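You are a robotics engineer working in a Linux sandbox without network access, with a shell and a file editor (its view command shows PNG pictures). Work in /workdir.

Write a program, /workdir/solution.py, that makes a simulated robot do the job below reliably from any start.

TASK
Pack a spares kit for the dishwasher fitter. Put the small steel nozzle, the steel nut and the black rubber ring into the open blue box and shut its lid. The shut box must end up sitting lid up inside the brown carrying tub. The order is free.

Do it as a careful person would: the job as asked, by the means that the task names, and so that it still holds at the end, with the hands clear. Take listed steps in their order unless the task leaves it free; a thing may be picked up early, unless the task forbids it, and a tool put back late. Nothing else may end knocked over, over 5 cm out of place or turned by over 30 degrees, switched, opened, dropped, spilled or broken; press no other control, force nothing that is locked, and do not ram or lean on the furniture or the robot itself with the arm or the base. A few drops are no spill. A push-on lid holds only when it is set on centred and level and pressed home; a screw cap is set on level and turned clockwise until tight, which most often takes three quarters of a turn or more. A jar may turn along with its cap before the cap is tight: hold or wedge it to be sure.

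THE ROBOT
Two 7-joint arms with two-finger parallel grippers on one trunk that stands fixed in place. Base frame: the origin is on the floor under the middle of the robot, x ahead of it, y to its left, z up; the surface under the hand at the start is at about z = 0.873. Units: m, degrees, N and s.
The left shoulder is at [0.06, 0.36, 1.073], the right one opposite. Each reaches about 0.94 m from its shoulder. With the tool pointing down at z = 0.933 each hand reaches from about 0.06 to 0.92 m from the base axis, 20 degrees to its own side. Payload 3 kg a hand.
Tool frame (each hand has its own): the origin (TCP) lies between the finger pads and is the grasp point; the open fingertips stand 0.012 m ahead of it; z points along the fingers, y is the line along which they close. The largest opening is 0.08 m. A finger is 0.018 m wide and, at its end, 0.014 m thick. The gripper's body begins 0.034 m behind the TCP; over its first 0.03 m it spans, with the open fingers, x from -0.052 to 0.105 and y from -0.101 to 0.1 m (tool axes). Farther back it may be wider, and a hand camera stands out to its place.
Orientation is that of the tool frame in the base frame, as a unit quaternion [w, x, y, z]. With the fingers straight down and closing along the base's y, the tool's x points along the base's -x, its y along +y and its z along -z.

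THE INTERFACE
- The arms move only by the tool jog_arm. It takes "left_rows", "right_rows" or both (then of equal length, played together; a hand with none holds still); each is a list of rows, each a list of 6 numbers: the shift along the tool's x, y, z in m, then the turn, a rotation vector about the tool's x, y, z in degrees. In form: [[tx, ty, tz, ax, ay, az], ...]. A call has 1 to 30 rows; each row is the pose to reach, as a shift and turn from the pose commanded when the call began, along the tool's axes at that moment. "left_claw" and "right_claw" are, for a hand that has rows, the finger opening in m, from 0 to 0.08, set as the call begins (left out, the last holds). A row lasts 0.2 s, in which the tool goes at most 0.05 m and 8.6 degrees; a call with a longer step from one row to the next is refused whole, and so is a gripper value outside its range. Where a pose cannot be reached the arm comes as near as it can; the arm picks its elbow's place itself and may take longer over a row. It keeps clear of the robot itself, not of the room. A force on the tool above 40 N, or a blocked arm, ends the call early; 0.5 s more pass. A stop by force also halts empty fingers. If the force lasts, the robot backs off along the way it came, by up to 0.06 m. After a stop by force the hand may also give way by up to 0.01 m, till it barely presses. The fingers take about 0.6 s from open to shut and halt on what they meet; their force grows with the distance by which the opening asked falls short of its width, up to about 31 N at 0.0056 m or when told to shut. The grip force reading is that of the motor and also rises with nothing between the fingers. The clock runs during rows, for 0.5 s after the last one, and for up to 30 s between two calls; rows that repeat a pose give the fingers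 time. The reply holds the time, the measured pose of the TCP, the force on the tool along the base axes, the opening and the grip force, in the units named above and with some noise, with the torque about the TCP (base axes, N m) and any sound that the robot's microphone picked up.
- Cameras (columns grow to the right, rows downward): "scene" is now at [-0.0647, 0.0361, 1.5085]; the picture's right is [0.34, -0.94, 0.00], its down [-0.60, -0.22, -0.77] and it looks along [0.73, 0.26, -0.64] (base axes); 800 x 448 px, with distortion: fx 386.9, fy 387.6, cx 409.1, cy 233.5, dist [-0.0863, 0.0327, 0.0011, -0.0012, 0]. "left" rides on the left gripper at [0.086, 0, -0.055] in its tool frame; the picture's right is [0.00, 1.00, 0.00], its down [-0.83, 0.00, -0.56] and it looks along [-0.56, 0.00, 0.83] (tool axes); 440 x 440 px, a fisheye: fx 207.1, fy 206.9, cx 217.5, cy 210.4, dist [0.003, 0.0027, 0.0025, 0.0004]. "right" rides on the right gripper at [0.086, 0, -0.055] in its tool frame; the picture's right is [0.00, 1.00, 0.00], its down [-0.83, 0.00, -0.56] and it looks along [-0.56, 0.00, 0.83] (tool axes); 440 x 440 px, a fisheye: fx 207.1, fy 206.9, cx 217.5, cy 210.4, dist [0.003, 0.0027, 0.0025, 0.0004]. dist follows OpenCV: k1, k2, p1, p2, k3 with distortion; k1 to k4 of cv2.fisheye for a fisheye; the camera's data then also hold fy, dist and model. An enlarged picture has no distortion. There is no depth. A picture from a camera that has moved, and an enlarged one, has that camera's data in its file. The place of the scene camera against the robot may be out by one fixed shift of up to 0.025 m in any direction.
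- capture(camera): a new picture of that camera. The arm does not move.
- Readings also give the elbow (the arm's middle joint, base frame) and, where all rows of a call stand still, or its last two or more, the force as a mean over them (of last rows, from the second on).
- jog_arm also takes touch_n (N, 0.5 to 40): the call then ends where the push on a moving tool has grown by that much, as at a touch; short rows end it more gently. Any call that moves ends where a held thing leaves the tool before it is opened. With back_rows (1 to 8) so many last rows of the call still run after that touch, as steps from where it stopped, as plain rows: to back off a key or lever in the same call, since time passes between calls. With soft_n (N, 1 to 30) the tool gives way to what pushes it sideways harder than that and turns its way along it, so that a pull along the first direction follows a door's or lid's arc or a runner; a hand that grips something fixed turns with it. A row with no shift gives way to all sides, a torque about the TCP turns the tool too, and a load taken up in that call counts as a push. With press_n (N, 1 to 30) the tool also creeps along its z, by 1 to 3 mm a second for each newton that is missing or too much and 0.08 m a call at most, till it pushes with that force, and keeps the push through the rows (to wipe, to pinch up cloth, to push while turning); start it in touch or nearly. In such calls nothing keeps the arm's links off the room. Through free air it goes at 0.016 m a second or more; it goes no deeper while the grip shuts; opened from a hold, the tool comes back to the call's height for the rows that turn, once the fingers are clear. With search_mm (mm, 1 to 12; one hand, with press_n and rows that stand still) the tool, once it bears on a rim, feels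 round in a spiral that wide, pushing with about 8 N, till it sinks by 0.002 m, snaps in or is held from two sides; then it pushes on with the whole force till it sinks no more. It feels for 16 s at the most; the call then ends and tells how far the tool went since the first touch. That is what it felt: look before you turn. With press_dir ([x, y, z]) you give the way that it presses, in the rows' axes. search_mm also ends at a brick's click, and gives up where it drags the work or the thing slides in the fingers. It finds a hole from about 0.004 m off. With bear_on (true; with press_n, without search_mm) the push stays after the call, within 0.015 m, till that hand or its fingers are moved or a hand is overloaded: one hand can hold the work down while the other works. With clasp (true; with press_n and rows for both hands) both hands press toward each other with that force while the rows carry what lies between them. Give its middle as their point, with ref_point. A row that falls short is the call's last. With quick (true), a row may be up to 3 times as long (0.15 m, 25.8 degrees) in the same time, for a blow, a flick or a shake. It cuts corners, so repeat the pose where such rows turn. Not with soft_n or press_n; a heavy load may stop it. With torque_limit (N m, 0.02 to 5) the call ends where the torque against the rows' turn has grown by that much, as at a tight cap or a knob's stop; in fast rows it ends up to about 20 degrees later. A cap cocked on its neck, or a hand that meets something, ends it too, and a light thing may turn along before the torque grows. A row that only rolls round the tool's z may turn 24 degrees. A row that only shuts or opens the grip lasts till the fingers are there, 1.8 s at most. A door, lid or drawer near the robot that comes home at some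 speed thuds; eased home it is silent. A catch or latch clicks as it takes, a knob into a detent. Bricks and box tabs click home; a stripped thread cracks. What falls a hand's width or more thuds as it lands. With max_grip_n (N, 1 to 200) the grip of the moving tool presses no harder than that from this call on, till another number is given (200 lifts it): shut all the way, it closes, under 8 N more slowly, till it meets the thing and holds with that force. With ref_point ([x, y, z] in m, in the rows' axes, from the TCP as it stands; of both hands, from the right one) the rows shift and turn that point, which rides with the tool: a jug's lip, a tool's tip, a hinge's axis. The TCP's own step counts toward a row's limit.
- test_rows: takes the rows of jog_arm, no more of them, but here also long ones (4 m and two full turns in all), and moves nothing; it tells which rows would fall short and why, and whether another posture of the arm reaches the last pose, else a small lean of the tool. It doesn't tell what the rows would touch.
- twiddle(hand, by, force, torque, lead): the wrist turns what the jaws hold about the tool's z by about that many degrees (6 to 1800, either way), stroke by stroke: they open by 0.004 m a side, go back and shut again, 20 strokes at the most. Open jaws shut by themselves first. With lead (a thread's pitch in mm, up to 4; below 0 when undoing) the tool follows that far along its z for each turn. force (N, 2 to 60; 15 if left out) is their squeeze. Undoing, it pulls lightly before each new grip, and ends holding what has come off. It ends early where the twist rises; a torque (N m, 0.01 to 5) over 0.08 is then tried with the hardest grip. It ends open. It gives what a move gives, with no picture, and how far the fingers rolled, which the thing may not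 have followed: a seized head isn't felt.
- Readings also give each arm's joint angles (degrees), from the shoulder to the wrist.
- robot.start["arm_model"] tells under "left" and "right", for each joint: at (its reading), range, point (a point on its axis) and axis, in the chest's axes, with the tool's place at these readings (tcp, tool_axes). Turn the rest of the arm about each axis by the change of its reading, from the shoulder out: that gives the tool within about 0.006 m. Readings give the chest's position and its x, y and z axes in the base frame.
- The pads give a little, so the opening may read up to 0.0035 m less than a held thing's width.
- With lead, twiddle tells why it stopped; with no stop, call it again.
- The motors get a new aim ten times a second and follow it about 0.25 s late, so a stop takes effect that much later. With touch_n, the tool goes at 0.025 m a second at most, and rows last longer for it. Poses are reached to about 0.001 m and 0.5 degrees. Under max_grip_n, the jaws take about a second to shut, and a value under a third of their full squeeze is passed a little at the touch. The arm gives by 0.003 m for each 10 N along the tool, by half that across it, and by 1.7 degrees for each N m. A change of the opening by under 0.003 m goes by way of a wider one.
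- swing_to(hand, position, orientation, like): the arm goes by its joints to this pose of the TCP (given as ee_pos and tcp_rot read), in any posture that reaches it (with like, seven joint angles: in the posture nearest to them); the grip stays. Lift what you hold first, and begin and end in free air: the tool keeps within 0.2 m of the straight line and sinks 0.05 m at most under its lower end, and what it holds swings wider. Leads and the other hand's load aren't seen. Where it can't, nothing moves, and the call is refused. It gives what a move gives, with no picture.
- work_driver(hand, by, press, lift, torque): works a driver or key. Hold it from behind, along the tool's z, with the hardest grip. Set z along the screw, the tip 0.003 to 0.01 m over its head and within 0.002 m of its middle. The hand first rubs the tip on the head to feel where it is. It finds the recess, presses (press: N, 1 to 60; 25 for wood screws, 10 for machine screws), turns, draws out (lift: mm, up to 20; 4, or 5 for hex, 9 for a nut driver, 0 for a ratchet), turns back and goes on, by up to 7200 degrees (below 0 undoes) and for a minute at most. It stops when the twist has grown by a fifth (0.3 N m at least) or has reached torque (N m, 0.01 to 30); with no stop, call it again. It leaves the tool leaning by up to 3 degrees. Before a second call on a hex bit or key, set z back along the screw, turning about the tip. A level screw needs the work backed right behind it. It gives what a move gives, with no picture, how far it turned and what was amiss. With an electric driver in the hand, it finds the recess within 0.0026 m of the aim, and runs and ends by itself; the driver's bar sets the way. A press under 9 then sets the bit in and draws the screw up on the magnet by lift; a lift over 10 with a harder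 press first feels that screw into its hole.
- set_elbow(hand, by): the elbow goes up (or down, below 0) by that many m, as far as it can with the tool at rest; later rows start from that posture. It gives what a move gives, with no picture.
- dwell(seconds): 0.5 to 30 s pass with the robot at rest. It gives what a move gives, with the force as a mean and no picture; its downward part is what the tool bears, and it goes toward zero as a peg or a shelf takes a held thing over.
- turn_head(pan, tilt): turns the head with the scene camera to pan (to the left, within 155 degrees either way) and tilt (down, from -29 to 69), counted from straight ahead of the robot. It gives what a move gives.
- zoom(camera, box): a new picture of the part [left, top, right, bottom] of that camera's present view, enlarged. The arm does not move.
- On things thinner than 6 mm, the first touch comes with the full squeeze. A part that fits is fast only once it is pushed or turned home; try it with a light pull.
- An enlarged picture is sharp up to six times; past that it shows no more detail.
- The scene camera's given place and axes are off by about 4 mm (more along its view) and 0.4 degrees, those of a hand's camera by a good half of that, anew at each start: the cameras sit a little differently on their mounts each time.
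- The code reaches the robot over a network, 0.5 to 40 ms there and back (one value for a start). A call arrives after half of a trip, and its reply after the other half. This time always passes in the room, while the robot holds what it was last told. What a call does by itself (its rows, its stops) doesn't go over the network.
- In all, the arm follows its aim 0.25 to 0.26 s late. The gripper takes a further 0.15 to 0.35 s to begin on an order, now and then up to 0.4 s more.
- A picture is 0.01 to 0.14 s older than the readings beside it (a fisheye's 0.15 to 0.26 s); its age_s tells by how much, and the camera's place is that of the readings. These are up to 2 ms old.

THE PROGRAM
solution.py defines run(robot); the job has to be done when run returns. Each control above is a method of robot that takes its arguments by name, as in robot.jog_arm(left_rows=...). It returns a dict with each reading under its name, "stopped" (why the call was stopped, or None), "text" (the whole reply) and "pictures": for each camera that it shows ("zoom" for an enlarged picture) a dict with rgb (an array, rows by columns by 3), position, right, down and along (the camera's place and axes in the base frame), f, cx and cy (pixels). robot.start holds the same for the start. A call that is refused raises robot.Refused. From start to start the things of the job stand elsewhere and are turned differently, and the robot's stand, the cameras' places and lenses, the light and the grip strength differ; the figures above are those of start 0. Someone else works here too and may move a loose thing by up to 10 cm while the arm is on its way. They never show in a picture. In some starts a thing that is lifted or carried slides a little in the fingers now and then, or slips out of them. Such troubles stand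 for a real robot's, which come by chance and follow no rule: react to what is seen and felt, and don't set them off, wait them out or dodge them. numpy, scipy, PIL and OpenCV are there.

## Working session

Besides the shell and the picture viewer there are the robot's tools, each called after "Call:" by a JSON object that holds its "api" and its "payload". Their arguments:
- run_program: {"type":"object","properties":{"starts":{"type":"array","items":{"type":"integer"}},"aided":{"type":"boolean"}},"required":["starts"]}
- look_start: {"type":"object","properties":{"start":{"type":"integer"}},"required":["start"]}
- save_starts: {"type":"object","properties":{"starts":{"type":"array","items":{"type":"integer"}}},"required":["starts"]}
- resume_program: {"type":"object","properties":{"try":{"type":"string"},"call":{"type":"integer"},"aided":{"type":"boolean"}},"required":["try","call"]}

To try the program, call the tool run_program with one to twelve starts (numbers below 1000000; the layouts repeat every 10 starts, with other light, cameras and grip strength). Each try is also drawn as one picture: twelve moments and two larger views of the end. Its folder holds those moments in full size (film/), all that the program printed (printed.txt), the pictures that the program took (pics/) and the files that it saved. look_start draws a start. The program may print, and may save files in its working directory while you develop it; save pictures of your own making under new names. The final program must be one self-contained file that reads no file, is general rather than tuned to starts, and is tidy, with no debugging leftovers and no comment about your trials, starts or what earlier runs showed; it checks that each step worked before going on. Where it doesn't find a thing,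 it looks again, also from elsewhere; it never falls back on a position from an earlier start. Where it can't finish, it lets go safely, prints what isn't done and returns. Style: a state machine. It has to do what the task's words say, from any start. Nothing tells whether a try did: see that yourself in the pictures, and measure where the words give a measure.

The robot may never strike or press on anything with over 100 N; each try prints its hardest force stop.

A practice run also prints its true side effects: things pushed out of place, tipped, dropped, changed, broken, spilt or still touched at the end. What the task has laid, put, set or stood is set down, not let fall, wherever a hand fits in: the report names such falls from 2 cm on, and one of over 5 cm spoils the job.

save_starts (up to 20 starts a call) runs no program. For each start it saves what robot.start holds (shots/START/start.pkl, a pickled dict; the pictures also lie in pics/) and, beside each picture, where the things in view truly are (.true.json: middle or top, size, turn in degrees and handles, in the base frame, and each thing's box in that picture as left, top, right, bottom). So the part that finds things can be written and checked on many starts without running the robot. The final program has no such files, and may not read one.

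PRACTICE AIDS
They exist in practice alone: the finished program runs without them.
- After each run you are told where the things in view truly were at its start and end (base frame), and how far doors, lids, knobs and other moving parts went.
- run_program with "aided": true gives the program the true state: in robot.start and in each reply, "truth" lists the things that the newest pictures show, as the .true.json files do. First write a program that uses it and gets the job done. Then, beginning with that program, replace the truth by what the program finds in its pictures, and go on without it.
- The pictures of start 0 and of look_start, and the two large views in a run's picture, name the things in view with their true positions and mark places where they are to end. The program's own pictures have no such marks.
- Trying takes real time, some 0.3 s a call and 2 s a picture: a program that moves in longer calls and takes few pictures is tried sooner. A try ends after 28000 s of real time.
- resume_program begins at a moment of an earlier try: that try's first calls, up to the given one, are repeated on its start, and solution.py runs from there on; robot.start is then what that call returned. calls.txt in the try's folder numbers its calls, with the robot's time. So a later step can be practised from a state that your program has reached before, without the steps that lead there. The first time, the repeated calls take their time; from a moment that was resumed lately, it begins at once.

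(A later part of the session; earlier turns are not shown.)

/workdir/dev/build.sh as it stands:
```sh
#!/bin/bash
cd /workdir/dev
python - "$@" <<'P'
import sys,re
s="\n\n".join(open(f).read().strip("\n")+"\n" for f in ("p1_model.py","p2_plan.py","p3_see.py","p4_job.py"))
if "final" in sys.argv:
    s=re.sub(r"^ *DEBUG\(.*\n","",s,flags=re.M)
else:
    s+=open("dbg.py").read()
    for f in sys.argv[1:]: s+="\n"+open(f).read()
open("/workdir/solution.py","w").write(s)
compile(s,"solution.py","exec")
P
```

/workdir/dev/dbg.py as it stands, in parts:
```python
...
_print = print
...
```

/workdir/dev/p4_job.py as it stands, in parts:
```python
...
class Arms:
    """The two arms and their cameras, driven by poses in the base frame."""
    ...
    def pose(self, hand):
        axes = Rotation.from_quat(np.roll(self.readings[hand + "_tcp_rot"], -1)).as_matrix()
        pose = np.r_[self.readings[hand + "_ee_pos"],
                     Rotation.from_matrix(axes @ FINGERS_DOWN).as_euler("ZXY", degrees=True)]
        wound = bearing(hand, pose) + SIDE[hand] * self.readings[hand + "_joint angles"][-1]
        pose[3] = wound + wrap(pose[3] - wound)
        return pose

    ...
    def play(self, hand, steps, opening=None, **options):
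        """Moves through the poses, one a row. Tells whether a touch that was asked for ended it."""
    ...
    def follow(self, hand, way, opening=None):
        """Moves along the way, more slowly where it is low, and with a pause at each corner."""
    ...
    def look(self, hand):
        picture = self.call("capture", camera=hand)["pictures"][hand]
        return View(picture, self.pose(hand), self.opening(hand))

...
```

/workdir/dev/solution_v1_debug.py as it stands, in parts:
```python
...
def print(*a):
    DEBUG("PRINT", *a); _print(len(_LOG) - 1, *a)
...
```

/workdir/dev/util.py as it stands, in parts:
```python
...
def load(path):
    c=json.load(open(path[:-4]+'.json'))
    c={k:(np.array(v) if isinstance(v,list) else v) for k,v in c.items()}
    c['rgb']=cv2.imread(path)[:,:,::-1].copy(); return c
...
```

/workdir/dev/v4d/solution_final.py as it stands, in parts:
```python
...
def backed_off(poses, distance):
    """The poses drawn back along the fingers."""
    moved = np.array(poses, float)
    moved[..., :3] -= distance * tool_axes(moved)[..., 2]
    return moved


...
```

```bash
cd /workdir/runs; python - <<'P'
import pickle,glob,re,os
n=0
for d in sorted(glob.glob('0[2-5]*_start*')):
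    if not os.path.exists(d+'/log.pkl') or not os.path.exists(d+'/trace.txt'): continue
    if os.path.getsize(d+'/log.pkl')>400e6: continue
    tr=open(d+'/trace.txt').read().split('\n')
    if not any(l.startswith('move') and ' box ' in l for l in tr): continue
    try: L=pickle.load(open(d+'/log.pkl','rb'))
    except Exception as e: continue
    if 'truth' not in L[0][2]: continue
    st='';kind=None;seq=[];out=[]
    for l in tr:
        if l.startswith('STATE'): st=l[6:]
        if l.startswith('move'):
            if seq: out.append(seq)
            kind=l.split()[2]; seq=[]
        m=re.match(r'\s+(\d+) [\d.]+ [lr] ',l)
        if m and kind=='box' and st in('grip','carry','put_down'):
            r=L[int(m.group(1))][2]; T={t['name']:t for t in r.get('truth',[])}
            a=T.get('lunch box lid',{}).get('now'); seq.append((st[0],a))
    if seq: out.append(seq)
    for s in out:
        n+=1
        if any(a is not None and a<103 for _,a in s): print(d,' '.join(f'{k}{a and round(a)}' for k,a in s))
print(n,'lifts')
P
```

```text
024_start22 g105 g105 g105 g105 g105 c105 c-0.0
024_start22 g105 g105 g105 g105 g61 c61 c61 p61 p61 p61 p61 p61 p66
034_start21 g105 g105 g105 g105 g100 c105 c105 p105 p105 p105 p105 p105 p105
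035_start22 g105 g105 g105 g105 g61 c61 c61 p61 p61 p61 p61 p61 p65
035_start26 g105 g105 g105 g105 g105 c105 c-0.0
035_start26 g105 g105 g105 g105 g105 c105 c103 p103 p62 p62 p61 p61 p67
039_start60 g105 g105 g105 g105 g62 c62 c62 p62 p62 p62 p62 p61 p67
040_start60 g105 g105 g105 g105 g62 c62 p62 p62 p62 p62 p62 p67
040_start60 g105 g105 g105 g105 g62 c61 p61 p61 p61 p61 p61 p66
041_start26 g105 g105 g105 g105 g105 c103 c105 c105 p105 p88 p86 p77 p77 p77
041_start26 g99 g99 g99 g100 g105 c105 c105 c105 p105 p103 p99 p98 p99 p99 p99
041_start26 g99 g99 g99 g98 g105 c105 c105 c105 p105 p98 p96 p96 p99 p98 p98
041_start26 g98 g98 g98 g101 g105 c105 c105 c105 p105 p99 p100 p100 p100 p101 p101
041_start26 g101 g101 g101 g100 g105 c90 c105 c104 p103 p89 p88 p94
042_start22 g105 g105 g105 g105 g105 c105 c61 c61 p61 p61 p61 p61 p61 p61 p65
042_start22 g105 g105 g105 g105 g105 c105 c61 c61 p61 p61 p60 p61 p61 p66
042_start22 g105 g105 g105 g105 g105 c105 c61 c61 p61 p61 p60 p61 p61 p64
047_start62 g105 g105 g105 g105 g105 c62 c105
048_start66 g105 g105 g105 g105 g105 c105 c-0.0
048_start79 g105 g105 g105 g105 g105 c105 c-0.0
048_start85 g105 g105 g105 g105 g105 c105 c102
055_start94 g105 g105 g105 g105 g61 c61 p61 p61 p61 p61 p61 p61 p65
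156 lifts
```

```bash
cd /workdir/dev; cat > x13.py <<'P'

MODE = "same"
def run(robot):
    A=Arms(robot); h='right'; p=A.pose(h); goal=backed_off(p,0.06)
    def show(tag):
        r=A.readings; T={t['name']:t for t in r.get('truth',[])}; b=T.get('lunch box')
        _print(tag,A.pose(h).round(3),r[h+'_contact_force'],r[h+'_torque'],r[h+'_grip_width'],T.get('lunch box lid',{}).get('now'),b and (b['centre'],b['tilt']))
    A.look(h); show('start')
    if MODE=='same': A.follow(h,[goal]); show('up')
    elif MODE=='cos':
        A.play(h,[p+(goal-p)*(1-np.cos(a))/2 for a in np.linspace(0,np.pi,16)]); show('up')
    else:
        for d in (0.002,0.004,0.006,0.008,0.012,0.02,0.04,0.06):
            A.play(h,[backed_off(p,d)]*2); show(d)
P
./build.sh x13.py
```

```text
(no output)
```

Call:
{"api": "resume_program", "payload": {"try": "055_start94", "call": 83, "aided": true}}

```text
start 94: the program ran to its end; ended at 235 s after 2 calls; force stops 0; side effects: staff lunch box is still touched; staff lunch box lid is still touched; picture: runs/057_start94/film.png
truly, at the start (base frame, m): rinse nozzle middle [0.547, -0.06, 0.885], turned -16.0 degrees; lunch box middle [0.572, -0.234, 0.894], turned 89.0 degrees; wash arm nut middle [0.494, -0.395, 0.881], turned 139.0 degrees; drain seal middle [0.517, -0.46, 0.876], turned -174.0 degrees; clearing tub middle [0.547, 0.247, 0.938], turned -87.0 degrees; lunch box lid middle [0.46, -0.232, 0.983], turned to 105.0 degrees (shut 0.0, open 105.0)
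truly, at the end (base frame, m): rinse nozzle middle [0.547, -0.06, 0.885], turned -16.0 degrees; lunch box middle [0.651, -0.186, 0.951], turned -10.0 degrees; wash arm nut middle [0.494, -0.395, 0.881], turned 139.0 degrees; drain seal middle [0.517, -0.46, 0.876], turned -174.0 degrees; clearing tub middle [0.547, 0.247, 0.938], turned -87.0 degrees; lunch box lid middle [0.661, -0.132, 1.05], turned to 61.1 degrees (shut 0.0, open 105.0); levelling foot middle [0.724, -0.461, 0.894], turned -90.0 degrees
truly, parts that move: lunch box lid turns from 0 (shut) to 105 (open) degrees: 105 at the start, 61.1 to 105 on the way, 61.1 at the end
start [  0.64   -0.243   0.902 170.093  -8.15   -0.246] [-1.6, 0.0, 3.7] [-0.02, 0.44, 0.12] 0.0029 105.0 ([0.652, -0.178, 0.895], 0)
up [ 6.39000e-01 -2.51000e-01  9.61000e-01  1.70108e+02 -8.39700e+00
 -3.60000e-02] [0.4, -0.3, -2.0] [-0.15, 0.03, 0.02] 0.0029 61.2 ([0.651, -0.186, 0.951], 0)
```

```bash
cd /workdir/dev; sed -i 's/^MODE = .*/MODE = "cos"/' x13.py; ./build.sh x13.py
```

```text
(no output)
```

Call:
{"api": "resume_program", "payload": {"try": "055_start94", "call": 83, "aided": true}}

```text
start 94: the program ran to its end; ended at 237 s after 2 calls; force stops 0; side effects: staff lunch box is still touched; picture: runs/058_start94/film.png
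truly, at the start (base frame, m): rinse nozzle middle [0.547, -0.06, 0.885], turned -16.0 degrees; lunch box middle [0.572, -0.234, 0.894], turned 89.0 degrees; wash arm nut middle [0.494, -0.395, 0.881], turned 139.0 degrees; drain seal middle [0.517, -0.46, 0.876], turned -174.0 degrees; clearing tub middle [0.547, 0.247, 0.938], turned -87.0 degrees; lunch box lid middle [0.46, -0.232, 0.983], turned to 105.0 degrees (shut 0.0, open 105.0)
truly, at the end (base frame, m): rinse nozzle middle [0.547, -0.06, 0.885], turned -16.0 degrees; lunch box middle [0.651, -0.188, 0.956], turned -10.0 degrees; wash arm nut middle [0.494, -0.395, 0.881], turned 139.0 degrees; drain seal middle [0.517, -0.46, 0.876], turned -174.0 degrees; clearing tub middle [0.547, 0.247, 0.938], turned -87.0 degrees; lunch box lid middle [0.67, -0.078, 1.045], turned to 105.0 degrees (shut 0.0, open 105.0); levelling foot middle [0.724, -0.461, 0.894], turned -90.0 degrees
truly, parts that move: lunch box lid turns from 0 (shut) to 105 (open) degrees: 105 at the start, 105 to 105 on the way, 105 at the end
start [  0.64   -0.243   0.902 170.093  -8.15   -0.246] [-1.6, 0.0, 3.7] [-0.02, 0.44, 0.12] 0.0029 105.0 ([0.652, -0.178, 0.895], 0)
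up [ 6.38000e-01 -2.52000e-01  9.63000e-01  1.70104e+02 -8.75700e+00
  4.80000e-02] [0.0, 0.0, -2.0] [-0.23, 0.04, 0.03] 0.0029 105.0 ([0.651, -0.187, 0.956], 0)
```

```bash
cd /workdir/runs; python - <<'P'
import pickle,glob,re,os
for d in ('024_start22','035_start22','039_start60','040_start60','042_start22','035_start26','034_start21'):
    L=pickle.load(open(d+'/log.pkl','rb')); calls=open(d+'/calls.txt').read().split('\n'); prev=105
    for i,(c,k,r) in enumerate(L):
        T={t['name']:t for t in r.get('truth',[])}; a=T.get('lunch box lid',{}).get('now')
        if a is None: continue
        if prev>102 and 55<a<101 and c=='jog_arm':
            h='left' if 'left_rows' in k else 'right'
            if r[h+'_grip_width']<0.01 and r[h+'_grip_width']>0.001:
                tp=L[i-1][2].get('t') or L[i-2][2].get('t')
                print(d,i,h,len(k[h+'_rows']),[round(x,3) for x in k[h+'_rows'][-1]],k.get('touch_n'),a,'prev torque',L[i-1][2].get(h+'_torque'),'prev call',[x for x in calls if f' {tp} s' in x],r[h+'_ee_pos'])
        prev=a
P
```

```text
024_start22 186 left 5 [-0.001, -0.001, -0.06, -0.471, 0.015, -0.279] None 61.4 prev torque [-0.22, 0.09, -0.01] prev call ['185 380.7 s jog_arm'] [0.7003, 0.0091, 0.9618]
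035_start22 145 left 5 [0.0, 0.0, 0.0, 0.0, 0.0, 0.0] None 60.4 prev torque [-0.02, 0.01, -0.06] prev call ['144 298.2 s dwell'] [0.6624, 0.2072, 1.0624]
035_start22 183 left 5 [0.0, -0.001, -0.06, -0.316, -0.196, 0.214] None 61.3 prev torque [0.16, 0.31, 0.01] prev call ['182 390.8 s jog_arm'] [0.6574, -0.0522, 0.9617]
039_start60 239 left 5 [0.0, 0.0, -0.06, 0.269, -0.183, -0.117] None 61.5 prev torque [0.08, -0.23, 0.0] prev call ['238 576.4 s jog_arm'] [0.637, -0.0235, 0.9603]
040_start60 37 left 5 [-0.0, 0.001, -0.06, 0.357, 0.143, 0.164] None 62.2 prev torque [0.03, -0.12, 0.02] prev call ['36 90.8 s jog_arm'] [0.7174, -0.0384, 0.9621]
040_start60 359 right 5 [0.001, -0.0, -0.06, 0.262, -0.038, -0.014] None 61.5 prev torque [0.15, -0.07, 0.08] prev call ['448 894.3 s jog_arm', '449 894.3 s capture'] [0.6418, -0.0109, 0.9629]
042_start22 131 left 5 [0.0, 0.0, 0.0, 0.0, 0.0, 0.0] None 60.9 prev torque [-0.27, 0.27, 0.02] prev call ['143 266.0 s jog_arm', '144 266.0 s capture'] [0.6646, -0.0699, 0.9615]
042_start22 276 right 5 [0.0, 0.0, 0.0, 0.0, 0.0, 0.0] None 61.2 prev torque [-0.04, 0.12, -0.05] prev call ['311 561.1 s jog_arm', '312 561.1 s capture'] [0.6769, -0.0623, 0.962]
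042_start22 412 right 5 [0.0, 0.0, 0.0, 0.0, 0.0, 0.0] None 60.7 prev torque [-0.07, 0.15, -0.01] prev call ['469 840.6 s jog_arm', '470 840.6 s capture'] [0.6992, -0.066, 0.9607]
035_start26 182 right 15 [-0.0, -0.0, 0.052, -0.243, -0.111, -0.163] 4.0 61.9 prev torque [-0.26, -0.23, 0.15] prev call ['181 417.2 s jog_arm'] [0.7192, 0.0672, 0.917]
034_start21 208 left 5 [0.0, 0.0, -0.061, -0.239, -0.002, 0.015] None 99.7 prev torque [-0.24, -0.07, 0.07] prev call ['207 480.4 s jog_arm'] [0.5685, -0.1128, 0.9621]
```

```bash
cd /workdir/dev; sed -i "s/h='right'; p=/h=min(SIDE,key=lambda h:A.pose(h)[2]); p=/" x13.py; ./build.sh x13.py
```

```text
(no output)
```

Call:
{"api": "resume_program", "payload": {"try": "040_start60", "call": 36, "aided": true}}

```text
start 60: the program ran to its end; ended at 94 s after 2 calls; force stops 0; side effects: staff lunch box is still touched; staff lunch box lid is still touched; picture: runs/059_start60/film.png
truly, at the start (base frame, m): rinse nozzle middle [0.512, 0.023, 0.885], turned 102.0 degrees; lunch box middle [0.647, -0.067, 0.894], turned 114.0 degrees; wash arm nut middle [0.416, -0.21, 0.881], turned -173.0 degrees; drain seal middle [0.445, -0.27, 0.876], turned 76.0 degrees; clearing tub middle [0.65, 0.35, 0.938], turned -86.0 degrees; lunch box lid middle [0.545, -0.112, 0.983], turned to 105.0 degrees (shut 0.0, open 105.0)
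truly, at the end (base frame, m): rinse nozzle middle [0.512, 0.023, 0.885], turned 102.0 degrees; lunch box middle [0.655, -0.063, 0.953], turned 114.0 degrees; wash arm nut middle [0.416, -0.21, 0.881], turned -173.0 degrees; drain seal middle [0.445, -0.27, 0.876], turned 76.0 degrees; clearing tub middle [0.65, 0.35, 0.938], turned -86.0 degrees; lunch box lid middle [0.604, -0.085, 1.052], turned to 61.8 degrees (shut 0.0, open 105.0); levelling foot middle [0.724, -0.39, 0.894], turned -90.0 degrees
truly, parts that move: lunch box lid turns from 0 (shut) to 105 (open) degrees: 105 at the start, 61.8 to 105 on the way, 61.8 at the end
start [ 7.0800e-01 -4.3000e-02  9.0200e-01 -6.6261e+01 -8.1140e+00  4.7000e-02] [-0.6, 0.2, 0.8] [0.13, 0.01, 0.07] 0.0029 105.0 ([0.647, -0.067, 0.894], 0)
up [ 7.1600e-01 -3.8000e-02  9.6200e-01 -6.6442e+01 -8.3410e+00 -2.5000e-01] [0.6, -0.6, -2.5] [0.12, -0.17, 0.0] 0.0029 61.8 ([0.655, -0.063, 0.953], 0)
```

Call:
{"api": "resume_program", "payload": {"try": "035_start22", "call": 182, "aided": true}}

```text
start 22: the program ran to its end; ended at 389 s after 2 calls; force stops 0; side effects: none; picture: runs/060_start22/film.png
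truly, at the start (base frame, m): rinse nozzle middle [0.47, 0.05, 0.885], turned -171.0 degrees; lunch box middle [0.718, -0.005, 0.894], turned -68.0 degrees; wash arm nut middle [0.538, -0.097, 0.881], turned 72.0 degrees; drain seal middle [0.632, -0.299, 0.876], turned 143.0 degrees; clearing tub middle [0.666, 0.424, 0.938], turned -74.0 degrees; lunch box lid middle [0.821, 0.037, 0.983], turned to 105.0 degrees (shut 0.0, open 105.0)
truly, at the end (base frame, m): lunch box middle [0.717, -0.022, 0.894], turned -65.0 degrees; clearing tub middle [0.665, 0.426, 0.938], turned -74.0 degrees; lunch box lid middle [0.714, -0.023, 0.94], turned to -0.0 degrees (shut 0.0, open 105.0); levelling foot middle [0.774, -0.227, 0.894], turned -90.0 degrees
truly, parts that move: lunch box lid turns from 0 (shut) to 105 (open) degrees: 105 at the start, -0 to 105 on the way, -0 at the end
start [ 6.5800e-01 -5.2000e-02  9.6000e-01 -6.5187e+01  8.6580e+00  8.9000e-02] [0.4, 0.0, 3.9] [0.0, 0.01, 0.0] 0.0 -0.0 ([0.717, -0.022, 0.894], 0)
up [ 6.5000e-01 -5.6000e-02  1.0170e+00 -6.5194e+01  8.5960e+00  1.8600e-01] [0.7, -0.7, 0.4] [0.0, 0.0, -0.01] 0.0 -0.0 ([0.717, -0.022, 0.894], 0)
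```

Call:
{"api": "resume_program", "payload": {"try": "049_start89", "call": 101, "aided": true}}

```text
start 89: the program ran to its end; ended at 221 s after 2 calls; force stops 0; side effects: staff lunch box is still touched; staff lunch box lid is still touched; picture: runs/061_start89/film.png
truly, at the start (base frame, m): rinse nozzle middle [0.468, -0.004, 0.885], turned -125.0 degrees; lunch box middle [0.668, -0.237, 0.894], turned -145.0 degrees; wash arm nut middle [0.474, -0.185, 0.881], turned 169.0 degrees; drain seal middle [0.543, -0.45, 0.876], turned -25.0 degrees; clearing tub middle [0.537, 0.293, 0.938], turned -89.0 degrees; lunch box lid middle [0.733, -0.328, 0.983], turned to 105.0 degrees (shut 0.0, open 105.0); levelling foot middle [0.674, -0.471, 0.894], turned -90.0 degrees
truly, at the end (base frame, m): rinse nozzle middle [0.696, -0.265, 0.943], turned 113.0 degrees; lunch box middle [0.662, -0.23, 0.948], turned -146.0 degrees; wash arm nut middle [0.733, -0.234, 0.94], turned 158.0 degrees; drain seal middle [0.63, -0.256, 0.934], turned -34.0 degrees; clearing tub middle [0.537, 0.293, 0.938], turned -89.0 degrees; lunch box lid middle [0.695, -0.279, 1.048], turned to 64.6 degrees (shut 0.0, open 105.0); levelling foot middle [0.674, -0.471, 0.894], turned -90.0 degrees
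truly, parts that move: lunch box lid turns from 0 (shut) to 105 (open) degrees: 105 at the start, 64.6 to 105 on the way, 64.6 at the end
start [ 6.3300e-01 -1.8000e-01  9.0300e-01  3.3927e+01 -8.2720e+00  5.0000e-03] [0.8, -0.8, 0.3] [0.21, 0.15, 0.03] 0.0029 105.0 ([0.666, -0.237, 0.895], 0)
up [ 0.628 -0.172  0.963 33.92  -8.776 -0.081] [0.1, -0.5, -4.0] [0.19, 0.11, -0.03] 0.0029 64.6 ([0.662, -0.23, 0.948], 1)
```

Call:
{"api": "resume_program", "payload": {"try": "051_start101", "call": 130, "aided": true}}

```text
start 101: the program ran to its end; ended at 305 s after 2 calls; force stops 0; side effects: staff lunch box is still touched; picture: runs/062_start101/film.png
truly, at the start (base frame, m): rinse nozzle middle [0.554, -0.099, 0.885], turned -155.0 degrees; lunch box middle [0.744, -0.11, 0.894], turned 53.0 degrees; wash arm nut middle [0.556, -0.351, 0.881], turned -78.0 degrees; drain seal middle [0.748, -0.417, 0.876], turned -98.0 degrees; clearing tub middle [0.634, 0.369, 0.938], turned 179.0 degrees; lunch box lid middle [0.655, -0.043, 0.983], turned to 105.0 degrees (shut 0.0, open 105.0)
truly, at the end (base frame, m): rinse nozzle middle [0.512, -0.03, 0.935], turned -9.0 degrees; lunch box middle [0.57, -0.044, 0.94], turned 0.0 degrees; wash arm nut middle [0.521, -0.064, 0.932], turned -136.0 degrees; drain seal middle [0.617, -0.044, 0.926], turned -60.0 degrees; clearing tub middle [0.634, 0.369, 0.938], turned 179.0 degrees; lunch box lid middle [0.57, 0.07, 1.026], turned to 105.0 degrees (shut 0.0, open 105.0); levelling foot middle [0.82, -0.43, 0.894], turned -90.0 degrees
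truly, parts that move: lunch box lid turns from 0 (shut) to 105 (open) degrees: 105 at the start, 105 to 105 on the way, 105 at the end
start [ 0.569 -0.102  0.904  0.032  8.024 -0.462] [-0.3, -0.2, 0.0] [-0.06, -0.14, 0.05] 0.0026 105.0 ([0.569, -0.036, 0.894], 0)
up [ 0.569 -0.111  0.963  0.032  8.024 -0.462] [0.0, 0.0, -1.8] [-0.26, -0.01, -0.02] 0.0025 105.0 ([0.57, -0.044, 0.94], 1)
```

```bash
cd /workdir/dev; sed -i 's/^MODE = .*/MODE = "steps"/; s/for d in (0.002.*/for d in (0.002,0.004,0.006,0.008,0.012,0.016,0.02,0.025,0.03,0.035,0.04,0.05,0.06):/' x13.py; sed -i 's/_print(tag,A.pose(h).round(3),/_print(tag,A.pose(h)[2].round(4),/' x13.py; ./build.sh x13.py
```

```text
(no output)
```

Call:
{"api": "resume_program", "payload": {"try": "040_start60", "call": 36, "aided": true}}

```text
start 60: the program ran to its end; ended at 103 s after 14 calls; force stops 0; side effects: staff lunch box is still touched; picture: runs/063_start60/film.png
truly, at the start (base frame, m): rinse nozzle middle [0.512, 0.023, 0.885], turned 102.0 degrees; lunch box middle [0.647, -0.067, 0.894], turned 114.0 degrees; wash arm nut middle [0.416, -0.21, 0.881], turned -173.0 degrees; drain seal middle [0.445, -0.27, 0.876], turned 76.0 degrees; clearing tub middle [0.65, 0.35, 0.938], turned -86.0 degrees; lunch box lid middle [0.545, -0.112, 0.983], turned to 105.0 degrees (shut 0.0, open 105.0)
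truly, at the end (base frame, m): rinse nozzle middle [0.512, 0.023, 0.885], turned 102.0 degrees; lunch box middle [0.656, -0.064, 0.954], turned 114.0 degrees; wash arm nut middle [0.416, -0.21, 0.881], turned -173.0 degrees; drain seal middle [0.445, -0.27, 0.876], turned 76.0 degrees; clearing tub middle [0.65, 0.35, 0.938], turned -86.0 degrees; lunch box lid middle [0.553, -0.109, 1.041], turned to 105.0 degrees (shut 0.0, open 105.0); levelling foot middle [0.724, -0.39, 0.894], turned -90.0 degrees
truly, parts that move: lunch box lid turns from 0 (shut) to 105 (open) degrees: 105 at the start, 105 to 105 on the way, 105 at the end
start 0.9025 [-0.6, 0.2, 0.8] [0.13, 0.01, 0.07] 0.0029 105.0 ([0.647, -0.067, 0.894], 0)
0.002 0.9039 [0.6, -0.6, -2.6] [0.14, -0.21, 0.0] 0.0029 105.0 ([0.648, -0.067, 0.896], 0)
0.004 0.9062 [-0.6, 0.2, -2.6] [0.09, -0.19, 0.0] 0.0029 105.0 ([0.648, -0.067, 0.898], 0)
0.006 0.9091 [-0.5, 0.3, -3.3] [0.08, -0.25, 0.0] 0.0029 105.0 ([0.647, -0.066, 0.901], 0)
0.008 0.9107 [0.4, -0.3, -1.6] [0.1, -0.23, 0.01] 0.0029 105.0 ([0.649, -0.067, 0.903], 0)
0.012 0.9145 [0.1, -0.2, -2.9] [0.08, -0.22, 0.0] 0.0029 105.0 ([0.648, -0.067, 0.906], 0)
0.016 0.9184 [-0.3, 0.0, -2.4] [0.09, -0.23, 0.03] 0.0029 105.0 ([0.65, -0.066, 0.911], 0)
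0.02 0.9224 [0.2, -0.5, -2.0] [0.09, -0.26, -0.01] 0.0029 105.0 ([0.65, -0.066, 0.914], 0)
0.025 0.9272 [0.3, -1.0, -2.3] [0.08, -0.21, -0.01] 0.0029 105.0 ([0.65, -0.065, 0.919], 0)
0.03 0.9317 [0.2, 0.1, -2.3] [0.11, -0.26, -0.02] 0.0029 105.0 ([0.651, -0.066, 0.923], 0)
0.035 0.9379 [0.0, -0.2, -3.2] [0.07, -0.21, -0.02] 0.0029 105.0 ([0.653, -0.065, 0.93], 0)
0.04 0.9416 [-0.2, 0.6, -1.8] [0.07, -0.26, -0.02] 0.0029 105.0 ([0.652, -0.065, 0.933], 0)
0.05 0.9522 [0.2, -0.4, -3.0] [0.11, -0.23, -0.01] 0.0029 105.0 ([0.654, -0.065, 0.944], 0)
0.06 0.962 [-0.3, 0.5, -1.5] [0.11, -0.24, -0.02] 0.0029 105.0 ([0.656, -0.064, 0.954], 0)
```

Call:
{"api": "resume_program", "payload": {"try": "049_start89", "call": 101, "aided": true}}

```text
start 89: the program ran to its end; ended at 229 s after 14 calls; force stops 0; side effects: staff lunch box is still touched; picture: runs/064_start89/film.png
truly, at the start (base frame, m): rinse nozzle middle [0.468, -0.004, 0.885], turned -125.0 degrees; lunch box middle [0.668, -0.237, 0.894], turned -145.0 degrees; wash arm nut middle [0.474, -0.185, 0.881], turned 169.0 degrees; drain seal middle [0.543, -0.45, 0.876], turned -25.0 degrees; clearing tub middle [0.537, 0.293, 0.938], turned -89.0 degrees; lunch box lid middle [0.733, -0.328, 0.983], turned to 105.0 degrees (shut 0.0, open 105.0); levelling foot middle [0.674, -0.471, 0.894], turned -90.0 degrees
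truly, at the end (base frame, m): rinse nozzle middle [0.669, -0.228, 0.948], turned 115.0 degrees; lunch box middle [0.661, -0.23, 0.954], turned -146.0 degrees; wash arm nut middle [0.695, -0.183, 0.945], turned 161.0 degrees; drain seal middle [0.622, -0.246, 0.94], turned -33.0 degrees; clearing tub middle [0.537, 0.293, 0.938], turned -89.0 degrees; lunch box lid middle [0.723, -0.322, 1.043], turned to 105.0 degrees (shut 0.0, open 105.0); levelling foot middle [0.674, -0.471, 0.894], turned -90.0 degrees
truly, parts that move: lunch box lid turns from 0 (shut) to 105 (open) degrees: 105 at the start, 105 to 105 on the way, 105 at the end
start 0.9034 [0.8, -0.8, 0.3] [0.21, 0.15, 0.03] 0.0029 105.0 ([0.666, -0.237, 0.895], 0)
0.002 0.9034 [-1.2, 0.2, -2.0] [0.2, 0.06, -0.04] 0.0029 105.0 ([0.665, -0.236, 0.895], 0)
0.004 0.9074 [-0.1, 0.0, -2.4] [0.2, 0.12, 0.0] 0.0029 105.0 ([0.665, -0.236, 0.899], 0)
0.006 0.9105 [-0.1, 0.7, -2.3] [0.2, 0.21, -0.01] 0.0029 105.0 ([0.665, -0.236, 0.902], 1)
0.008 0.9117 [-0.3, 0.1, -2.5] [0.21, 0.16, 0.01] 0.0029 105.0 ([0.666, -0.236, 0.903], 0)
0.012 0.915 [0.7, 0.2, -3.8] [0.23, 0.18, 0.0] 0.0029 105.0 ([0.665, -0.235, 0.906], 0)
0.016 0.9198 [-1.1, -0.1, -2.9] [0.29, 0.14, -0.02] 0.0029 105.0 ([0.664, -0.236, 0.911], 0)
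0.02 0.9232 [0.4, -1.2, -2.9] [0.22, 0.14, 0.03] 0.0029 105.0 ([0.664, -0.234, 0.915], 0)
0.025 0.9272 [-0.2, -0.2, -2.8] [0.22, 0.14, 0.0] 0.0029 105.0 ([0.665, -0.234, 0.918], 0)
0.03 0.9332 [0.5, -0.5, -2.6] [0.22, 0.15, -0.01] 0.0029 105.0 ([0.662, -0.234, 0.925], 0)
0.035 0.938 [0.2, 0.3, -3.2] [0.21, 0.14, 0.06] 0.0029 105.0 ([0.663, -0.23, 0.929], 0)
0.04 0.9419 [-0.1, -0.8, -2.5] [0.22, 0.14, -0.01] 0.0029 105.0 ([0.663, -0.233, 0.933], 0)
0.05 0.9536 [-0.7, 0.3, -2.7] [0.2, 0.14, 0.01] 0.0029 105.0 ([0.661, -0.229, 0.945], 0)
0.06 0.9626 [-0.3, 0.5, -2.5] [0.22, 0.16, 0.04] 0.0029 105.0 ([0.661, -0.23, 0.954], 0)
```

```bash
cd /workdir/dev; mkdir -p v4e; cp p1_model.py p2_plan.py p3_see.py p4_job.py v4e/; ./build.sh final; cp ../solution.py v4e/solution_final.py; cd ..; wc -l solution.py; grep -n "DEBUG\|open(\|pickle\|truth" solution.py; awk 'length>100' solution.py; cat dev/tidy1.py | head -30; python - <<'P'
import ast,re
s=open('/workdir/solution.py').read(); t=ast.parse(s)
names=set()
for n in ast.walk(t):
    if isinstance(n,(ast.FunctionDef,ast.ClassDef)): names.add(n.name)
for n in t.body:
    if isinstance(n,ast.Assign):
        for x in ast.walk(n.targets[0]):
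            if isinstance(x,ast.Name): names.add(x.id)
    if isinstance(n,(ast.Import,ast.ImportFrom)):
        for a in n.names: names.add(a.asname or a.name)
print('unused',[n for n in names if len(re.findall(r'\b'+n+r'\b',s))<2])
P
diff dev/v4d/solution_final.py solution.py
```

```text
1740 solution.py
import sys; sys.path.insert(0,'.')
from ed import sub
f='p1_model.py'
sub(f,"# near the upright the hinge's friction holds the lid","# the hinge's friction holds a near upright lid")
sub(f,"""    return rim_distance(TUB_RIM, to_local(tub, points[..., :3])) < -TUB_FLANGE - TUB_TAPER * TUB_HEIGHT""",
"""    return rim_distance(TUB_RIM, to_local(tub, points[..., :3])) < -TUB_FLOOR_INSET""")
sub(f,"TUB_FLANGE, TUB_TAPER = 0.018, 0.17\n","TUB_FLANGE, TUB_TAPER = 0.018, 0.17\nTUB_FLOOR_INSET = TUB_FLANGE + TUB_TAPER * TUB_HEIGHT\n")
f='p2_plan.py'
sub(f,"A planned move of a part or of the box: the hand's pose where it takes and where it leaves it.","A planned move of a part or of the box: the poses in which the hand takes and leaves it.")
sub(f,"""    least = min(spare, 0.8 * ends[1], max(clearance(scene, hand, out[None], load)[0] - 0.002, -0.006))
""","""    at_outset = clearance(scene, hand, out[None], load)[0]
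    least = min(spare, 0.8 * ends[1], max(at_outset - 0.002, -0.006))
""")
sub(f,"The poses, each also with its yaw a whole turn more and less: the wrist may allow only one.","The poses, also with a whole turn more and less of yaw: the wrist may allow only one.")
sub(f,"""    repeats = sum(np.linalg.norm((backed_off(poses, STANDOFF) - failure) / np.repeat([0.03, 30], 3), axis=1) < 1
                  for failure in scene.failures)
""","""    aims, alike = backed_off(poses, STANDOFF), np.repeat([0.03, 30], 3)
    repeats = sum(np.linalg.norm((aims - failed) / alike, axis=1) < 1 for failed in scene.failures)
""")
sub(f,"""    spots = np.array([[x, y, BOX_FLOOR, yaw + flip, 0, 0]
                      for x in np.linspace(-0.06, 0.06, 13) for y in (-0.034, -0.022, -0.01, 0.004, 0.018)
                      for yaw in (-50, -25, 0, 25, 50) for flip in (90, 270)])
""","""    spots = np.array([[x, y, BOX_FLOOR, yaw + flip, 0, 0] for x in np.linspace(-0.06, 0.06, 13)
                      for y in (-0.034, -0.022, -0.01, 0.004, 0.018)
                      for yaw in (-50, -25, 0, 25, 50) for flip in (90, 270)])
""")
sub(f,"""    drops = []
    for pitch in PITCHES:
        poses = with_whole_turns(pose_at(scene.box, spots + [0, 0, pinch_height(pitch), 0, 0, pitch]))
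        drops += best_of(scene.without(part.kind), hand, poses, Load(2 * part.radius, part), 10, misfit)
unused []
534,535c534,535
<     """For each lean of the hand, the best poses in which to set a part down in the box. The ends
<     are filled first, which leaves room for the fingers with the last part."""
---
>     """For each lean of the hand, the best poses in which to set a part down in the box, well clear
>     of the others. The ends are filled first, which leaves room for the fingers later on."""
540a541,542
>     for other in rest.packed:
>         costs += 200 * np.maximum(part.radius + 0.015 - other.distance(spots[:, :3]), 0)
618a621,626
> def has_grips(scene):
>     """Whether a hand can grip the box where it stands, once the parts round it are gone."""
>     cleared = replace(scene, loose=[thing for thing in scene.loose if thing.kind not in PARTS])
>     return any(box_grips(cleared, hand) for hand in SIDE)
> 
> 
740,745c748,752
< def plan_lid_press(scene, ys=(-0.045, -0.03)):
<     """A hand and the pose in which its shut fingers stand just over the shut lid, or None. They
<     stand near its catch, unless other places across the lid are given."""
<     shut = replace(scene, lid=0)
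<     spots = np.array([[0, y, SHUT_HEIGHT + pinch_height(pitch), yaw, 0, pitch]
<                       for y, yaw, pitch in product(ys, range(0, 360, 30), (0, 12, -12))])
---
> def plan_press(scene, points):
>     """A hand and the pose in which its shut fingers stand just over one of these points of the
>     box, or None."""
>     spots = np.array([[x, y, z + pinch_height(pitch), yaw, 0, pitch] for (x, y, z), yaw, pitch
>                       in product(points, range(0, 360, 30), (0, 12, -12))])
748c755
<             for cost, pose in best_of(shut, hand, poses, Load(0), 4)]
---
>             for cost, pose in best_of(scene, hand, poses, Load(0), 4)]
750c757
<         if can_come_to(shut, hand, pose, Load(0)):
---
>         if can_come_to(scene, hand, pose, Load(0)):
754a762,766
> def plan_lid_press(scene):
>     """A hand and its pose for pressing on the shut lid near the catch, or None."""
>     return plan_press(replace(scene, lid=0), [(0, y, SHUT_HEIGHT) for y in (-0.045, -0.03)])
> 
> 
756,758c768,771
<     """A hand and its way for sliding the shut box, with the fingers on the middle of its lid, to
<     where the lid can be lifted with room to spare; or None."""
<     found = plan_lid_press(scene, [0])
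---
>     """A hand and its way for sliding the box, or None: the open box by its floor, to where it can
>     be gripped; the shut one by its lid, to where that can be lifted with room to spare."""
>     floor = product(np.linspace(-0.06, 0.06, 7), (-0.035, -0.015, 0.005), [BOX_FLOOR])
>     found = plan_press(scene, floor if scene.lid else [(0, 0, SHUT_HEIGHT)])
766,767c779,781
<         after = replace(scene, box=stance_under(way[-1], load.box_grip)).eased(-PLACING_ERROR)
<         if gaps.min() > min(gaps[0] - 0.002, 0) and plan_lid_lift(after, 0.025):
---
>         no_tighter = gaps > np.minimum(np.maximum.accumulate(gaps) - 0.002, 0)
>         after = replace(scene, box=stance_under(way[-1], load.box_grip), slack=-PLACING_ERROR)
>         if no_tighter.all() and (has_grips(after) if scene.lid else plan_lid_lift(after, 0.025)):
1314a1329,1330
>         if not placed and not has_grips(scene) and plan_box_slide(scene):
>             return self.slide_box
1464c1480
<         """Slides a box whose lid has fallen shut to where there is room to open it."""
---
>         """Slides the box to where there is room to grip it, or to open a lid that has fallen."""
1466a1483
>         way = self.realigned(way)
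1468c1485
<             raise Setback("the fingers didn't meet the lid")
---
>             raise Setback("the fingers didn't meet the box")
```

Call:
{"api": "run_program", "payload": {"starts": [123,124,125,126,127,128,129,130,131,132,133,134]}}

```text
start 123: the program ran to its end; ended at 307 s after 124 calls; force stops 0; side effects: none; picture: runs/065_start123/film.png
truly, at the start (base frame, m): rinse nozzle middle [0.388, -0.007, 0.885], turned -129.0 degrees; lunch box middle [0.685, -0.115, 0.894], turned 44.0 degrees; wash arm nut middle [0.453, -0.111, 0.881], turned 1.0 degrees; drain seal middle [0.586, -0.39, 0.876], turned 72.0 degrees; clearing tub middle [0.555, 0.333, 0.938], turned -107.0 degrees; lunch box lid middle [0.607, -0.035, 0.983], turned to 105.0 degrees (shut 0.0, open 105.0); levelling foot middle [0.674, -0.444, 0.894], turned -90.0 degrees
truly, at the end (base frame, m): rinse nozzle middle [0.53, 0.31, 0.894], turned 176.0 degrees; lunch box middle [0.549, 0.337, 0.899], turned -17.0 degrees; wash arm nut middle [0.496, 0.343, 0.89], turned 90.0 degrees; drain seal middle [0.584, 0.319, 0.885], turned 14.0 degrees; clearing tub middle [0.555, 0.333, 0.938], turned -107.0 degrees; lunch box lid middle [0.549, 0.335, 0.945], turned to -0.0 degrees (shut 0.0, open 105.0)
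truly, parts that move: lunch box lid turns from 0 (shut) to 105 (open) degrees: 105 at the start, -0 to 105 on the way, -0 at the end
The kit is packed, shut and in the tub.

start 124: the program ran to its end; ended at 479 s after 176 calls; force stops 0; side effects: none; picture: runs/065_start124/film.png
truly, at the start (base frame, m): rinse nozzle middle [0.547, -0.06, 0.885], turned -16.0 degrees; lunch box middle [0.572, -0.234, 0.894], turned 89.0 degrees; wash arm nut middle [0.494, -0.395, 0.881], turned 139.0 degrees; drain seal middle [0.517, -0.46, 0.876], turned -174.0 degrees; clearing tub middle [0.547, 0.247, 0.938], turned -87.0 degrees; lunch box lid middle [0.46, -0.232, 0.983], turned to 105.0 degrees (shut 0.0, open 105.0); levelling foot middle [0.724, -0.461, 0.894], turned -90.0 degrees
truly, at the end (base frame, m): rinse nozzle middle [0.526, 0.236, 0.894], turned -35.0 degrees; lunch box middle [0.547, 0.244, 0.899], turned 3.0 degrees; wash arm nut middle [0.488, 0.218, 0.89], turned -122.0 degrees; drain seal middle [0.584, 0.242, 0.885], turned -103.0 degrees; clearing tub middle [0.547, 0.247, 0.938], turned -87.0 degrees; lunch box lid middle [0.547, 0.241, 0.945], turned to -0.0 degrees (shut 0.0, open 105.0)
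truly, parts that move: lunch box lid turns from 0 (shut) to 105 (open) degrees: 105 at the start, -0 to 105 on the way, -0 at the end
The kit is packed, shut and in the tub.

start 125: the program ran to its end; ended at 317 s after 133 calls; force stops 0; side effects: none; picture: runs/065_start125/film.png
truly, at the start (base frame, m): rinse nozzle middle [0.53, -0.303, 0.885], turned 146.0 degrees; lunch box middle [0.764, -0.236, 0.894], turned 103.0 degrees; wash arm nut middle [0.487, -0.205, 0.881], turned -70.0 degrees; drain seal middle [0.591, -0.456, 0.876], turned -135.0 degrees; clearing tub middle [0.585, 0.318, 0.938], turned -105.0 degrees; lunch box lid middle [0.655, -0.261, 0.983], turned to 105.0 degrees (shut 0.0, open 105.0)
truly, at the end (base frame, m): rinse nozzle middle [0.549, 0.33, 0.894], turned 33.0 degrees; lunch box middle [0.59, 0.338, 0.899], turned -105.0 degrees; wash arm nut middle [0.564, 0.285, 0.89], turned 82.0 degrees; drain seal middle [0.579, 0.384, 0.885], turned 22.0 degrees; clearing tub middle [0.585, 0.318, 0.938], turned -105.0 degrees; lunch box lid middle [0.588, 0.338, 0.945], turned to -0.0 degrees (shut 0.0, open 105.0)
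truly, parts that move: lunch box lid turns from 0 (shut) to 105 (open) degrees: 105 at the start, -0 to 105 on the way, -0 at the end
The kit is packed, shut and in the tub.

start 126: the program ran to its end; ended at 290 s after 124 calls; force stops 0; side effects: none; picture: runs/065_start126/film.png
truly, at the start (base frame, m): rinse nozzle middle [0.574, -0.425, 0.885], turned 12.0 degrees; lunch box middle [0.685, -0.26, 0.894], turned 84.0 degrees; wash arm nut middle [0.441, -0.189, 0.881], turned 0.0 degrees; drain seal middle [0.807, -0.416, 0.876], turned -78.0 degrees; clearing tub middle [0.655, 0.159, 0.938], turned 86.0 degrees; lunch box lid middle [0.574, -0.248, 0.983], turned to 105.0 degrees (shut 0.0, open 105.0)
truly, at the end (base frame, m): rinse nozzle middle [0.642, 0.148, 0.894], turned -40.0 degrees; lunch box middle [0.648, 0.159, 0.899], turned -3.0 degrees; wash arm nut middle [0.597, 0.135, 0.89], turned -82.0 degrees; drain seal middle [0.696, 0.148, 0.885], turned -33.0 degrees; clearing tub middle [0.655, 0.159, 0.938], turned 86.0 degrees; lunch box lid middle [0.647, 0.156, 0.945], turned to -0.0 degrees (shut 0.0, open 105.0)
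truly, parts that move: lunch box lid turns from 0 (shut) to 105 (open) degrees: 105 at the start, -0 to 105 on the way, -0 at the end
The kit is packed, shut and in the tub.

start 127: the program ran to its end; ended at 320 s after 134 calls; force stops 0; side effects: none; picture: runs/065_start127/film.png
truly, at the start (base frame, m): rinse nozzle middle [0.558, -0.194, 0.885], turned -77.0 degrees; lunch box middle [0.761, -0.211, 0.894], turned 177.0 degrees; wash arm nut middle [0.414, -0.145, 0.881], turned -167.0 degrees; drain seal middle [0.57, -0.423, 0.876], turned 85.0 degrees; clearing tub middle [0.624, 0.155, 0.938], turned -8.0 degrees; lunch box lid middle [0.756, -0.323, 0.983], turned to 105.0 degrees (shut 0.0, open 105.0)
truly, at the end (base frame, m): rinse nozzle middle [0.629, 0.183, 0.894], turned -92.0 degrees; lunch box middle [0.649, 0.159, 0.899], turned 172.0 degrees; wash arm nut middle [0.59, 0.188, 0.89], turned -133.0 degrees; drain seal middle [0.693, 0.165, 0.885], turned 45.0 degrees; clearing tub middle [0.624, 0.155, 0.938], turned -8.0 degrees; lunch box lid middle [0.649, 0.161, 0.945], turned to -0.0 degrees (shut 0.0, open 105.0)
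truly, parts that move: lunch box lid turns from 0 (shut) to 105 (open) degrees: 105 at the start, -0 to 105 on the way, -0 at the end
The kit is packed, shut and in the tub.

start 128: the program ran to its end; ended at 293 s after 126 calls; force stops 0; side effects: none; picture: runs/065_start128/film.png
truly, at the start (base frame, m): rinse nozzle middle [0.439, -0.297, 0.885], turned -9.0 degrees; lunch box middle [0.632, -0.222, 0.894], turned 78.0 degrees; wash arm nut middle [0.626, -0.466, 0.881], turned -144.0 degrees; drain seal middle [0.792, -0.39, 0.876], turned 177.0 degrees; clearing tub middle [0.69, 0.2, 0.938], turned -98.0 degrees; lunch box lid middle [0.522, -0.2, 0.983], turned to 105.0 degrees (shut 0.0, open 105.0)
truly, at the end (base frame, m): rinse nozzle middle [0.708, 0.186, 0.894], turned 12.0 degrees; lunch box middle [0.694, 0.181, 0.899], turned -8.0 degrees; wash arm nut middle [0.74, 0.152, 0.89], turned 127.0 degrees; drain seal middle [0.651, 0.166, 0.885], turned 90.0 degrees; clearing tub middle [0.69, 0.2, 0.938], turned -98.0 degrees; lunch box lid middle [0.694, 0.178, 0.945], turned to -0.0 degrees (shut 0.0, open 105.0)
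truly, parts that move: lunch box lid turns from 0 (shut) to 105 (open) degrees: 105 at the start, -0 to 105 on the way, -0 at the end
The kit is packed, shut and in the tub.

start 129: the program ran to its end; ended at 406 s after 167 calls; force stops 0; side effects: none; picture: runs/065_start129/film.png
truly, at the start (base frame, m): rinse nozzle middle [0.468, -0.004, 0.885], turned -125.0 degrees; lunch box middle [0.668, -0.237, 0.894], turned -145.0 degrees; wash arm nut middle [0.474, -0.185, 0.881], turned 169.0 degrees; drain seal middle [0.543, -0.45, 0.876], turned -25.0 degrees; clearing tub middle [0.537, 0.293, 0.938], turned -89.0 degrees; lunch box lid middle [0.733, -0.328, 0.983], turned to 105.0 degrees (shut 0.0, open 105.0); levelling foot middle [0.674, -0.471, 0.894], turned -90.0 degrees
truly, at the end (base frame, m): rinse nozzle middle [0.558, 0.298, 0.894], turned 56.0 degrees; lunch box middle [0.537, 0.295, 0.899], turned -179.0 degrees; wash arm nut middle [0.594, 0.319, 0.89], turned 126.0 degrees; drain seal middle [0.493, 0.306, 0.885], turned 166.0 degrees; clearing tub middle [0.537, 0.293, 0.938], turned -89.0 degrees; lunch box lid middle [0.537, 0.298, 0.945], turned to -0.0 degrees (shut 0.0, open 105.0)
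truly, parts that move: lunch box lid turns from 0 (shut) to 105 (open) degrees: 105 at the start, -0 to 105 on the way, -0 at the end
carry: stopped in row 12 (right hand): the held thing left the tool; the commanded pose is now the measured one
The kit is packed, shut and in the tub.

start 130: the program ran to its end; ended at 582 s after 232 calls; force stops 0; side effects: none; picture: runs/065_start130/film.png
truly, at the start (base frame, m): rinse nozzle middle [0.512, 0.023, 0.885], turned 102.0 degrees; lunch box middle [0.647, -0.067, 0.894], turned 114.0 degrees; wash arm nut middle [0.416, -0.21, 0.881], turned -173.0 degrees; drain seal middle [0.445, -0.27, 0.876], turned 76.0 degrees; clearing tub middle [0.65, 0.35, 0.938], turned -86.0 degrees; lunch box lid middle [0.545, -0.112, 0.983], turned to 105.0 degrees (shut 0.0, open 105.0); levelling foot middle [0.724, -0.39, 0.894], turned -90.0 degrees
truly, at the end (base frame, m): rinse nozzle middle [0.631, 0.37, 0.894], turned 53.0 degrees; lunch box middle [0.652, 0.351, 0.899], turned -176.0 degrees; wash arm nut middle [0.59, 0.364, 0.89], turned -128.0 degrees; drain seal middle [0.689, 0.359, 0.885], turned 29.0 degrees; clearing tub middle [0.65, 0.35, 0.938], turned -86.0 degrees; lunch box lid middle [0.652, 0.354, 0.945], turned to -0.0 degrees (shut 0.0, open 105.0)
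truly, parts that move: lunch box lid turns from 0 (shut) to 105 (open) degrees: 105 at the start, -0 to 105 on the way, -0 at the end
reach: the box or its lid is not where it should be
inspect: the box or its lid is not where it should be
The kit is packed, shut and in the tub.

start 131: the program ran to its end; ended at 466 s after 188 calls; force stops 0; side effects: none; picture: runs/065_start131/film.png
truly, at the start (base frame, m): rinse nozzle middle [0.554, -0.099, 0.885], turned -155.0 degrees; lunch box middle [0.744, -0.11, 0.894], turned 53.0 degrees; wash arm nut middle [0.556, -0.351, 0.881], turned -78.0 degrees; drain seal middle [0.748, -0.417, 0.876], turned -98.0 degrees; clearing tub middle [0.634, 0.369, 0.938], turned 179.0 degrees; lunch box lid middle [0.655, -0.042, 0.983], turned to 105.0 degrees (shut 0.0, open 105.0)
truly, at the end (base frame, m): rinse nozzle middle [0.611, 0.379, 0.894], turned -177.0 degrees; lunch box middle [0.633, 0.367, 0.899], turned -91.0 degrees; wash arm nut middle [0.614, 0.418, 0.89], turned 141.0 degrees; drain seal middle [0.624, 0.325, 0.885], turned -134.0 degrees; clearing tub middle [0.634, 0.369, 0.938], turned 179.0 degrees; lunch box lid middle [0.631, 0.367, 0.945], turned to -0.0 degrees (shut 0.0, open 105.0)
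truly, parts that move: lunch box lid turns from 0 (shut) to 105 (open) degrees: 105 at the start, -0 to 105 on the way, -0 at the end
put_down: stopped in row 14 (right hand): the held thing left the tool; the commanded pose is now the measured one
The kit is packed, shut and in the tub.

start 132: the program ran to its end; ended at 465 s after 204 calls; force stops 0; side effects: none; picture: runs/065_start132/film.png
truly, at the start (base frame, m): rinse nozzle middle [0.47, 0.05, 0.885], turned -171.0 degrees; lunch box middle [0.718, -0.005, 0.894], turned -68.0 degrees; wash arm nut middle [0.538, -0.097, 0.881], turned 72.0 degrees; drain seal middle [0.632, -0.299, 0.876], turned 143.0 degrees; clearing tub middle [0.666, 0.424, 0.938], turned -74.0 degrees; lunch box lid middle [0.821, 0.038, 0.983], turned to 105.0 degrees (shut 0.0, open 105.0)
truly, at the end (base frame, m): rinse nozzle middle [0.727, 0.289, 0.894], turned 107.0 degrees; lunch box middle [0.694, 0.331, 0.899], turned -164.0 degrees; wash arm nut middle [0.773, 0.304, 0.893], turned 93.0 degrees; drain seal middle [0.665, 0.284, 0.885], turned 39.0 degrees; clearing tub middle [0.666, 0.424, 0.938], turned -74.0 degrees; lunch box lid middle [0.693, 0.334, 0.945], turned to -0.0 degrees (shut 0.0, open 105.0)
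truly, parts that move: lunch box lid turns from 0 (shut) to 105 (open) degrees: 105 at the start, -0 to 105 on the way, -0 at the end
carry: stopped in row 7 (left hand): the held thing left the tool; the commanded pose is now the measured one
inspect: a part that was set down is not to be seen in the box
The nut was set down in the box, but couldn't be made out there afterwards.
The kit is packed, shut and in the tub.

start 133: the program ran to its end; ended at 313 s after 132 calls; force stops 0; side effects: none; picture: runs/065_start133/film.png
truly, at the start (base frame, m): rinse nozzle middle [0.388, -0.007, 0.885], turned -129.0 degrees; lunch box middle [0.685, -0.115, 0.894], turned 44.0 degrees; wash arm nut middle [0.453, -0.111, 0.881], turned 1.0 degrees; drain seal middle [0.586, -0.39, 0.876], turned 72.0 degrees; clearing tub middle [0.555, 0.333, 0.938], turned -107.0 degrees; lunch box lid middle [0.607, -0.035, 0.983], turned to 105.0 degrees (shut 0.0, open 105.0); levelling foot middle [0.674, -0.444, 0.894], turned -90.0 degrees
truly, at the end (base frame, m): rinse nozzle middle [0.584, 0.339, 0.894], turned -90.0 degrees; lunch box middle [0.558, 0.354, 0.899], turned 73.0 degrees; wash arm nut middle [0.555, 0.305, 0.89], turned 180.0 degrees; drain seal middle [0.575, 0.39, 0.885], turned 100.0 degrees; clearing tub middle [0.555, 0.333, 0.938], turned -107.0 degrees; lunch box lid middle [0.561, 0.353, 0.945], turned to -0.0 degrees (shut 0.0, open 105.0)
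truly, parts that move: lunch box lid turns from 0 (shut) to 105 (open) degrees: 105 at the start, -0 to 105 on the way, -0 at the end
The kit is packed, shut and in the tub.

start 134: the program ran to its end; ended at 380 s after 153 calls; force stops 0; side effects: none; picture: runs/065_start134/film.png
truly, at the start (base frame, m): rinse nozzle middle [0.547, -0.06, 0.885], turned -16.0 degrees; lunch box middle [0.572, -0.234, 0.894], turned 89.0 degrees; wash arm nut middle [0.494, -0.395, 0.881], turned 139.0 degrees; drain seal middle [0.517, -0.46, 0.876], turned -174.0 degrees; clearing tub middle [0.547, 0.247, 0.938], turned -87.0 degrees; lunch box lid middle [0.46, -0.232, 0.983], turned to 105.0 degrees (shut 0.0, open 105.0)
truly, at the end (base frame, m): rinse nozzle middle [0.506, 0.26, 0.894], turned -88.0 degrees; lunch box middle [0.544, 0.269, 0.899], turned -87.0 degrees; wash arm nut middle [0.537, 0.22, 0.89], turned 112.0 degrees; drain seal middle [0.531, 0.311, 0.885], turned 151.0 degrees; clearing tub middle [0.547, 0.247, 0.938], turned -87.0 degrees; lunch box lid middle [0.541, 0.269, 0.945], turned to -0.0 degrees (shut 0.0, open 105.0)
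truly, parts that move: lunch box lid turns from 0 (shut) to 105 (open) degrees: 105 at the start, -0 to 105 on the way, -0 at the end
The kit is packed, shut and in the tub.
```

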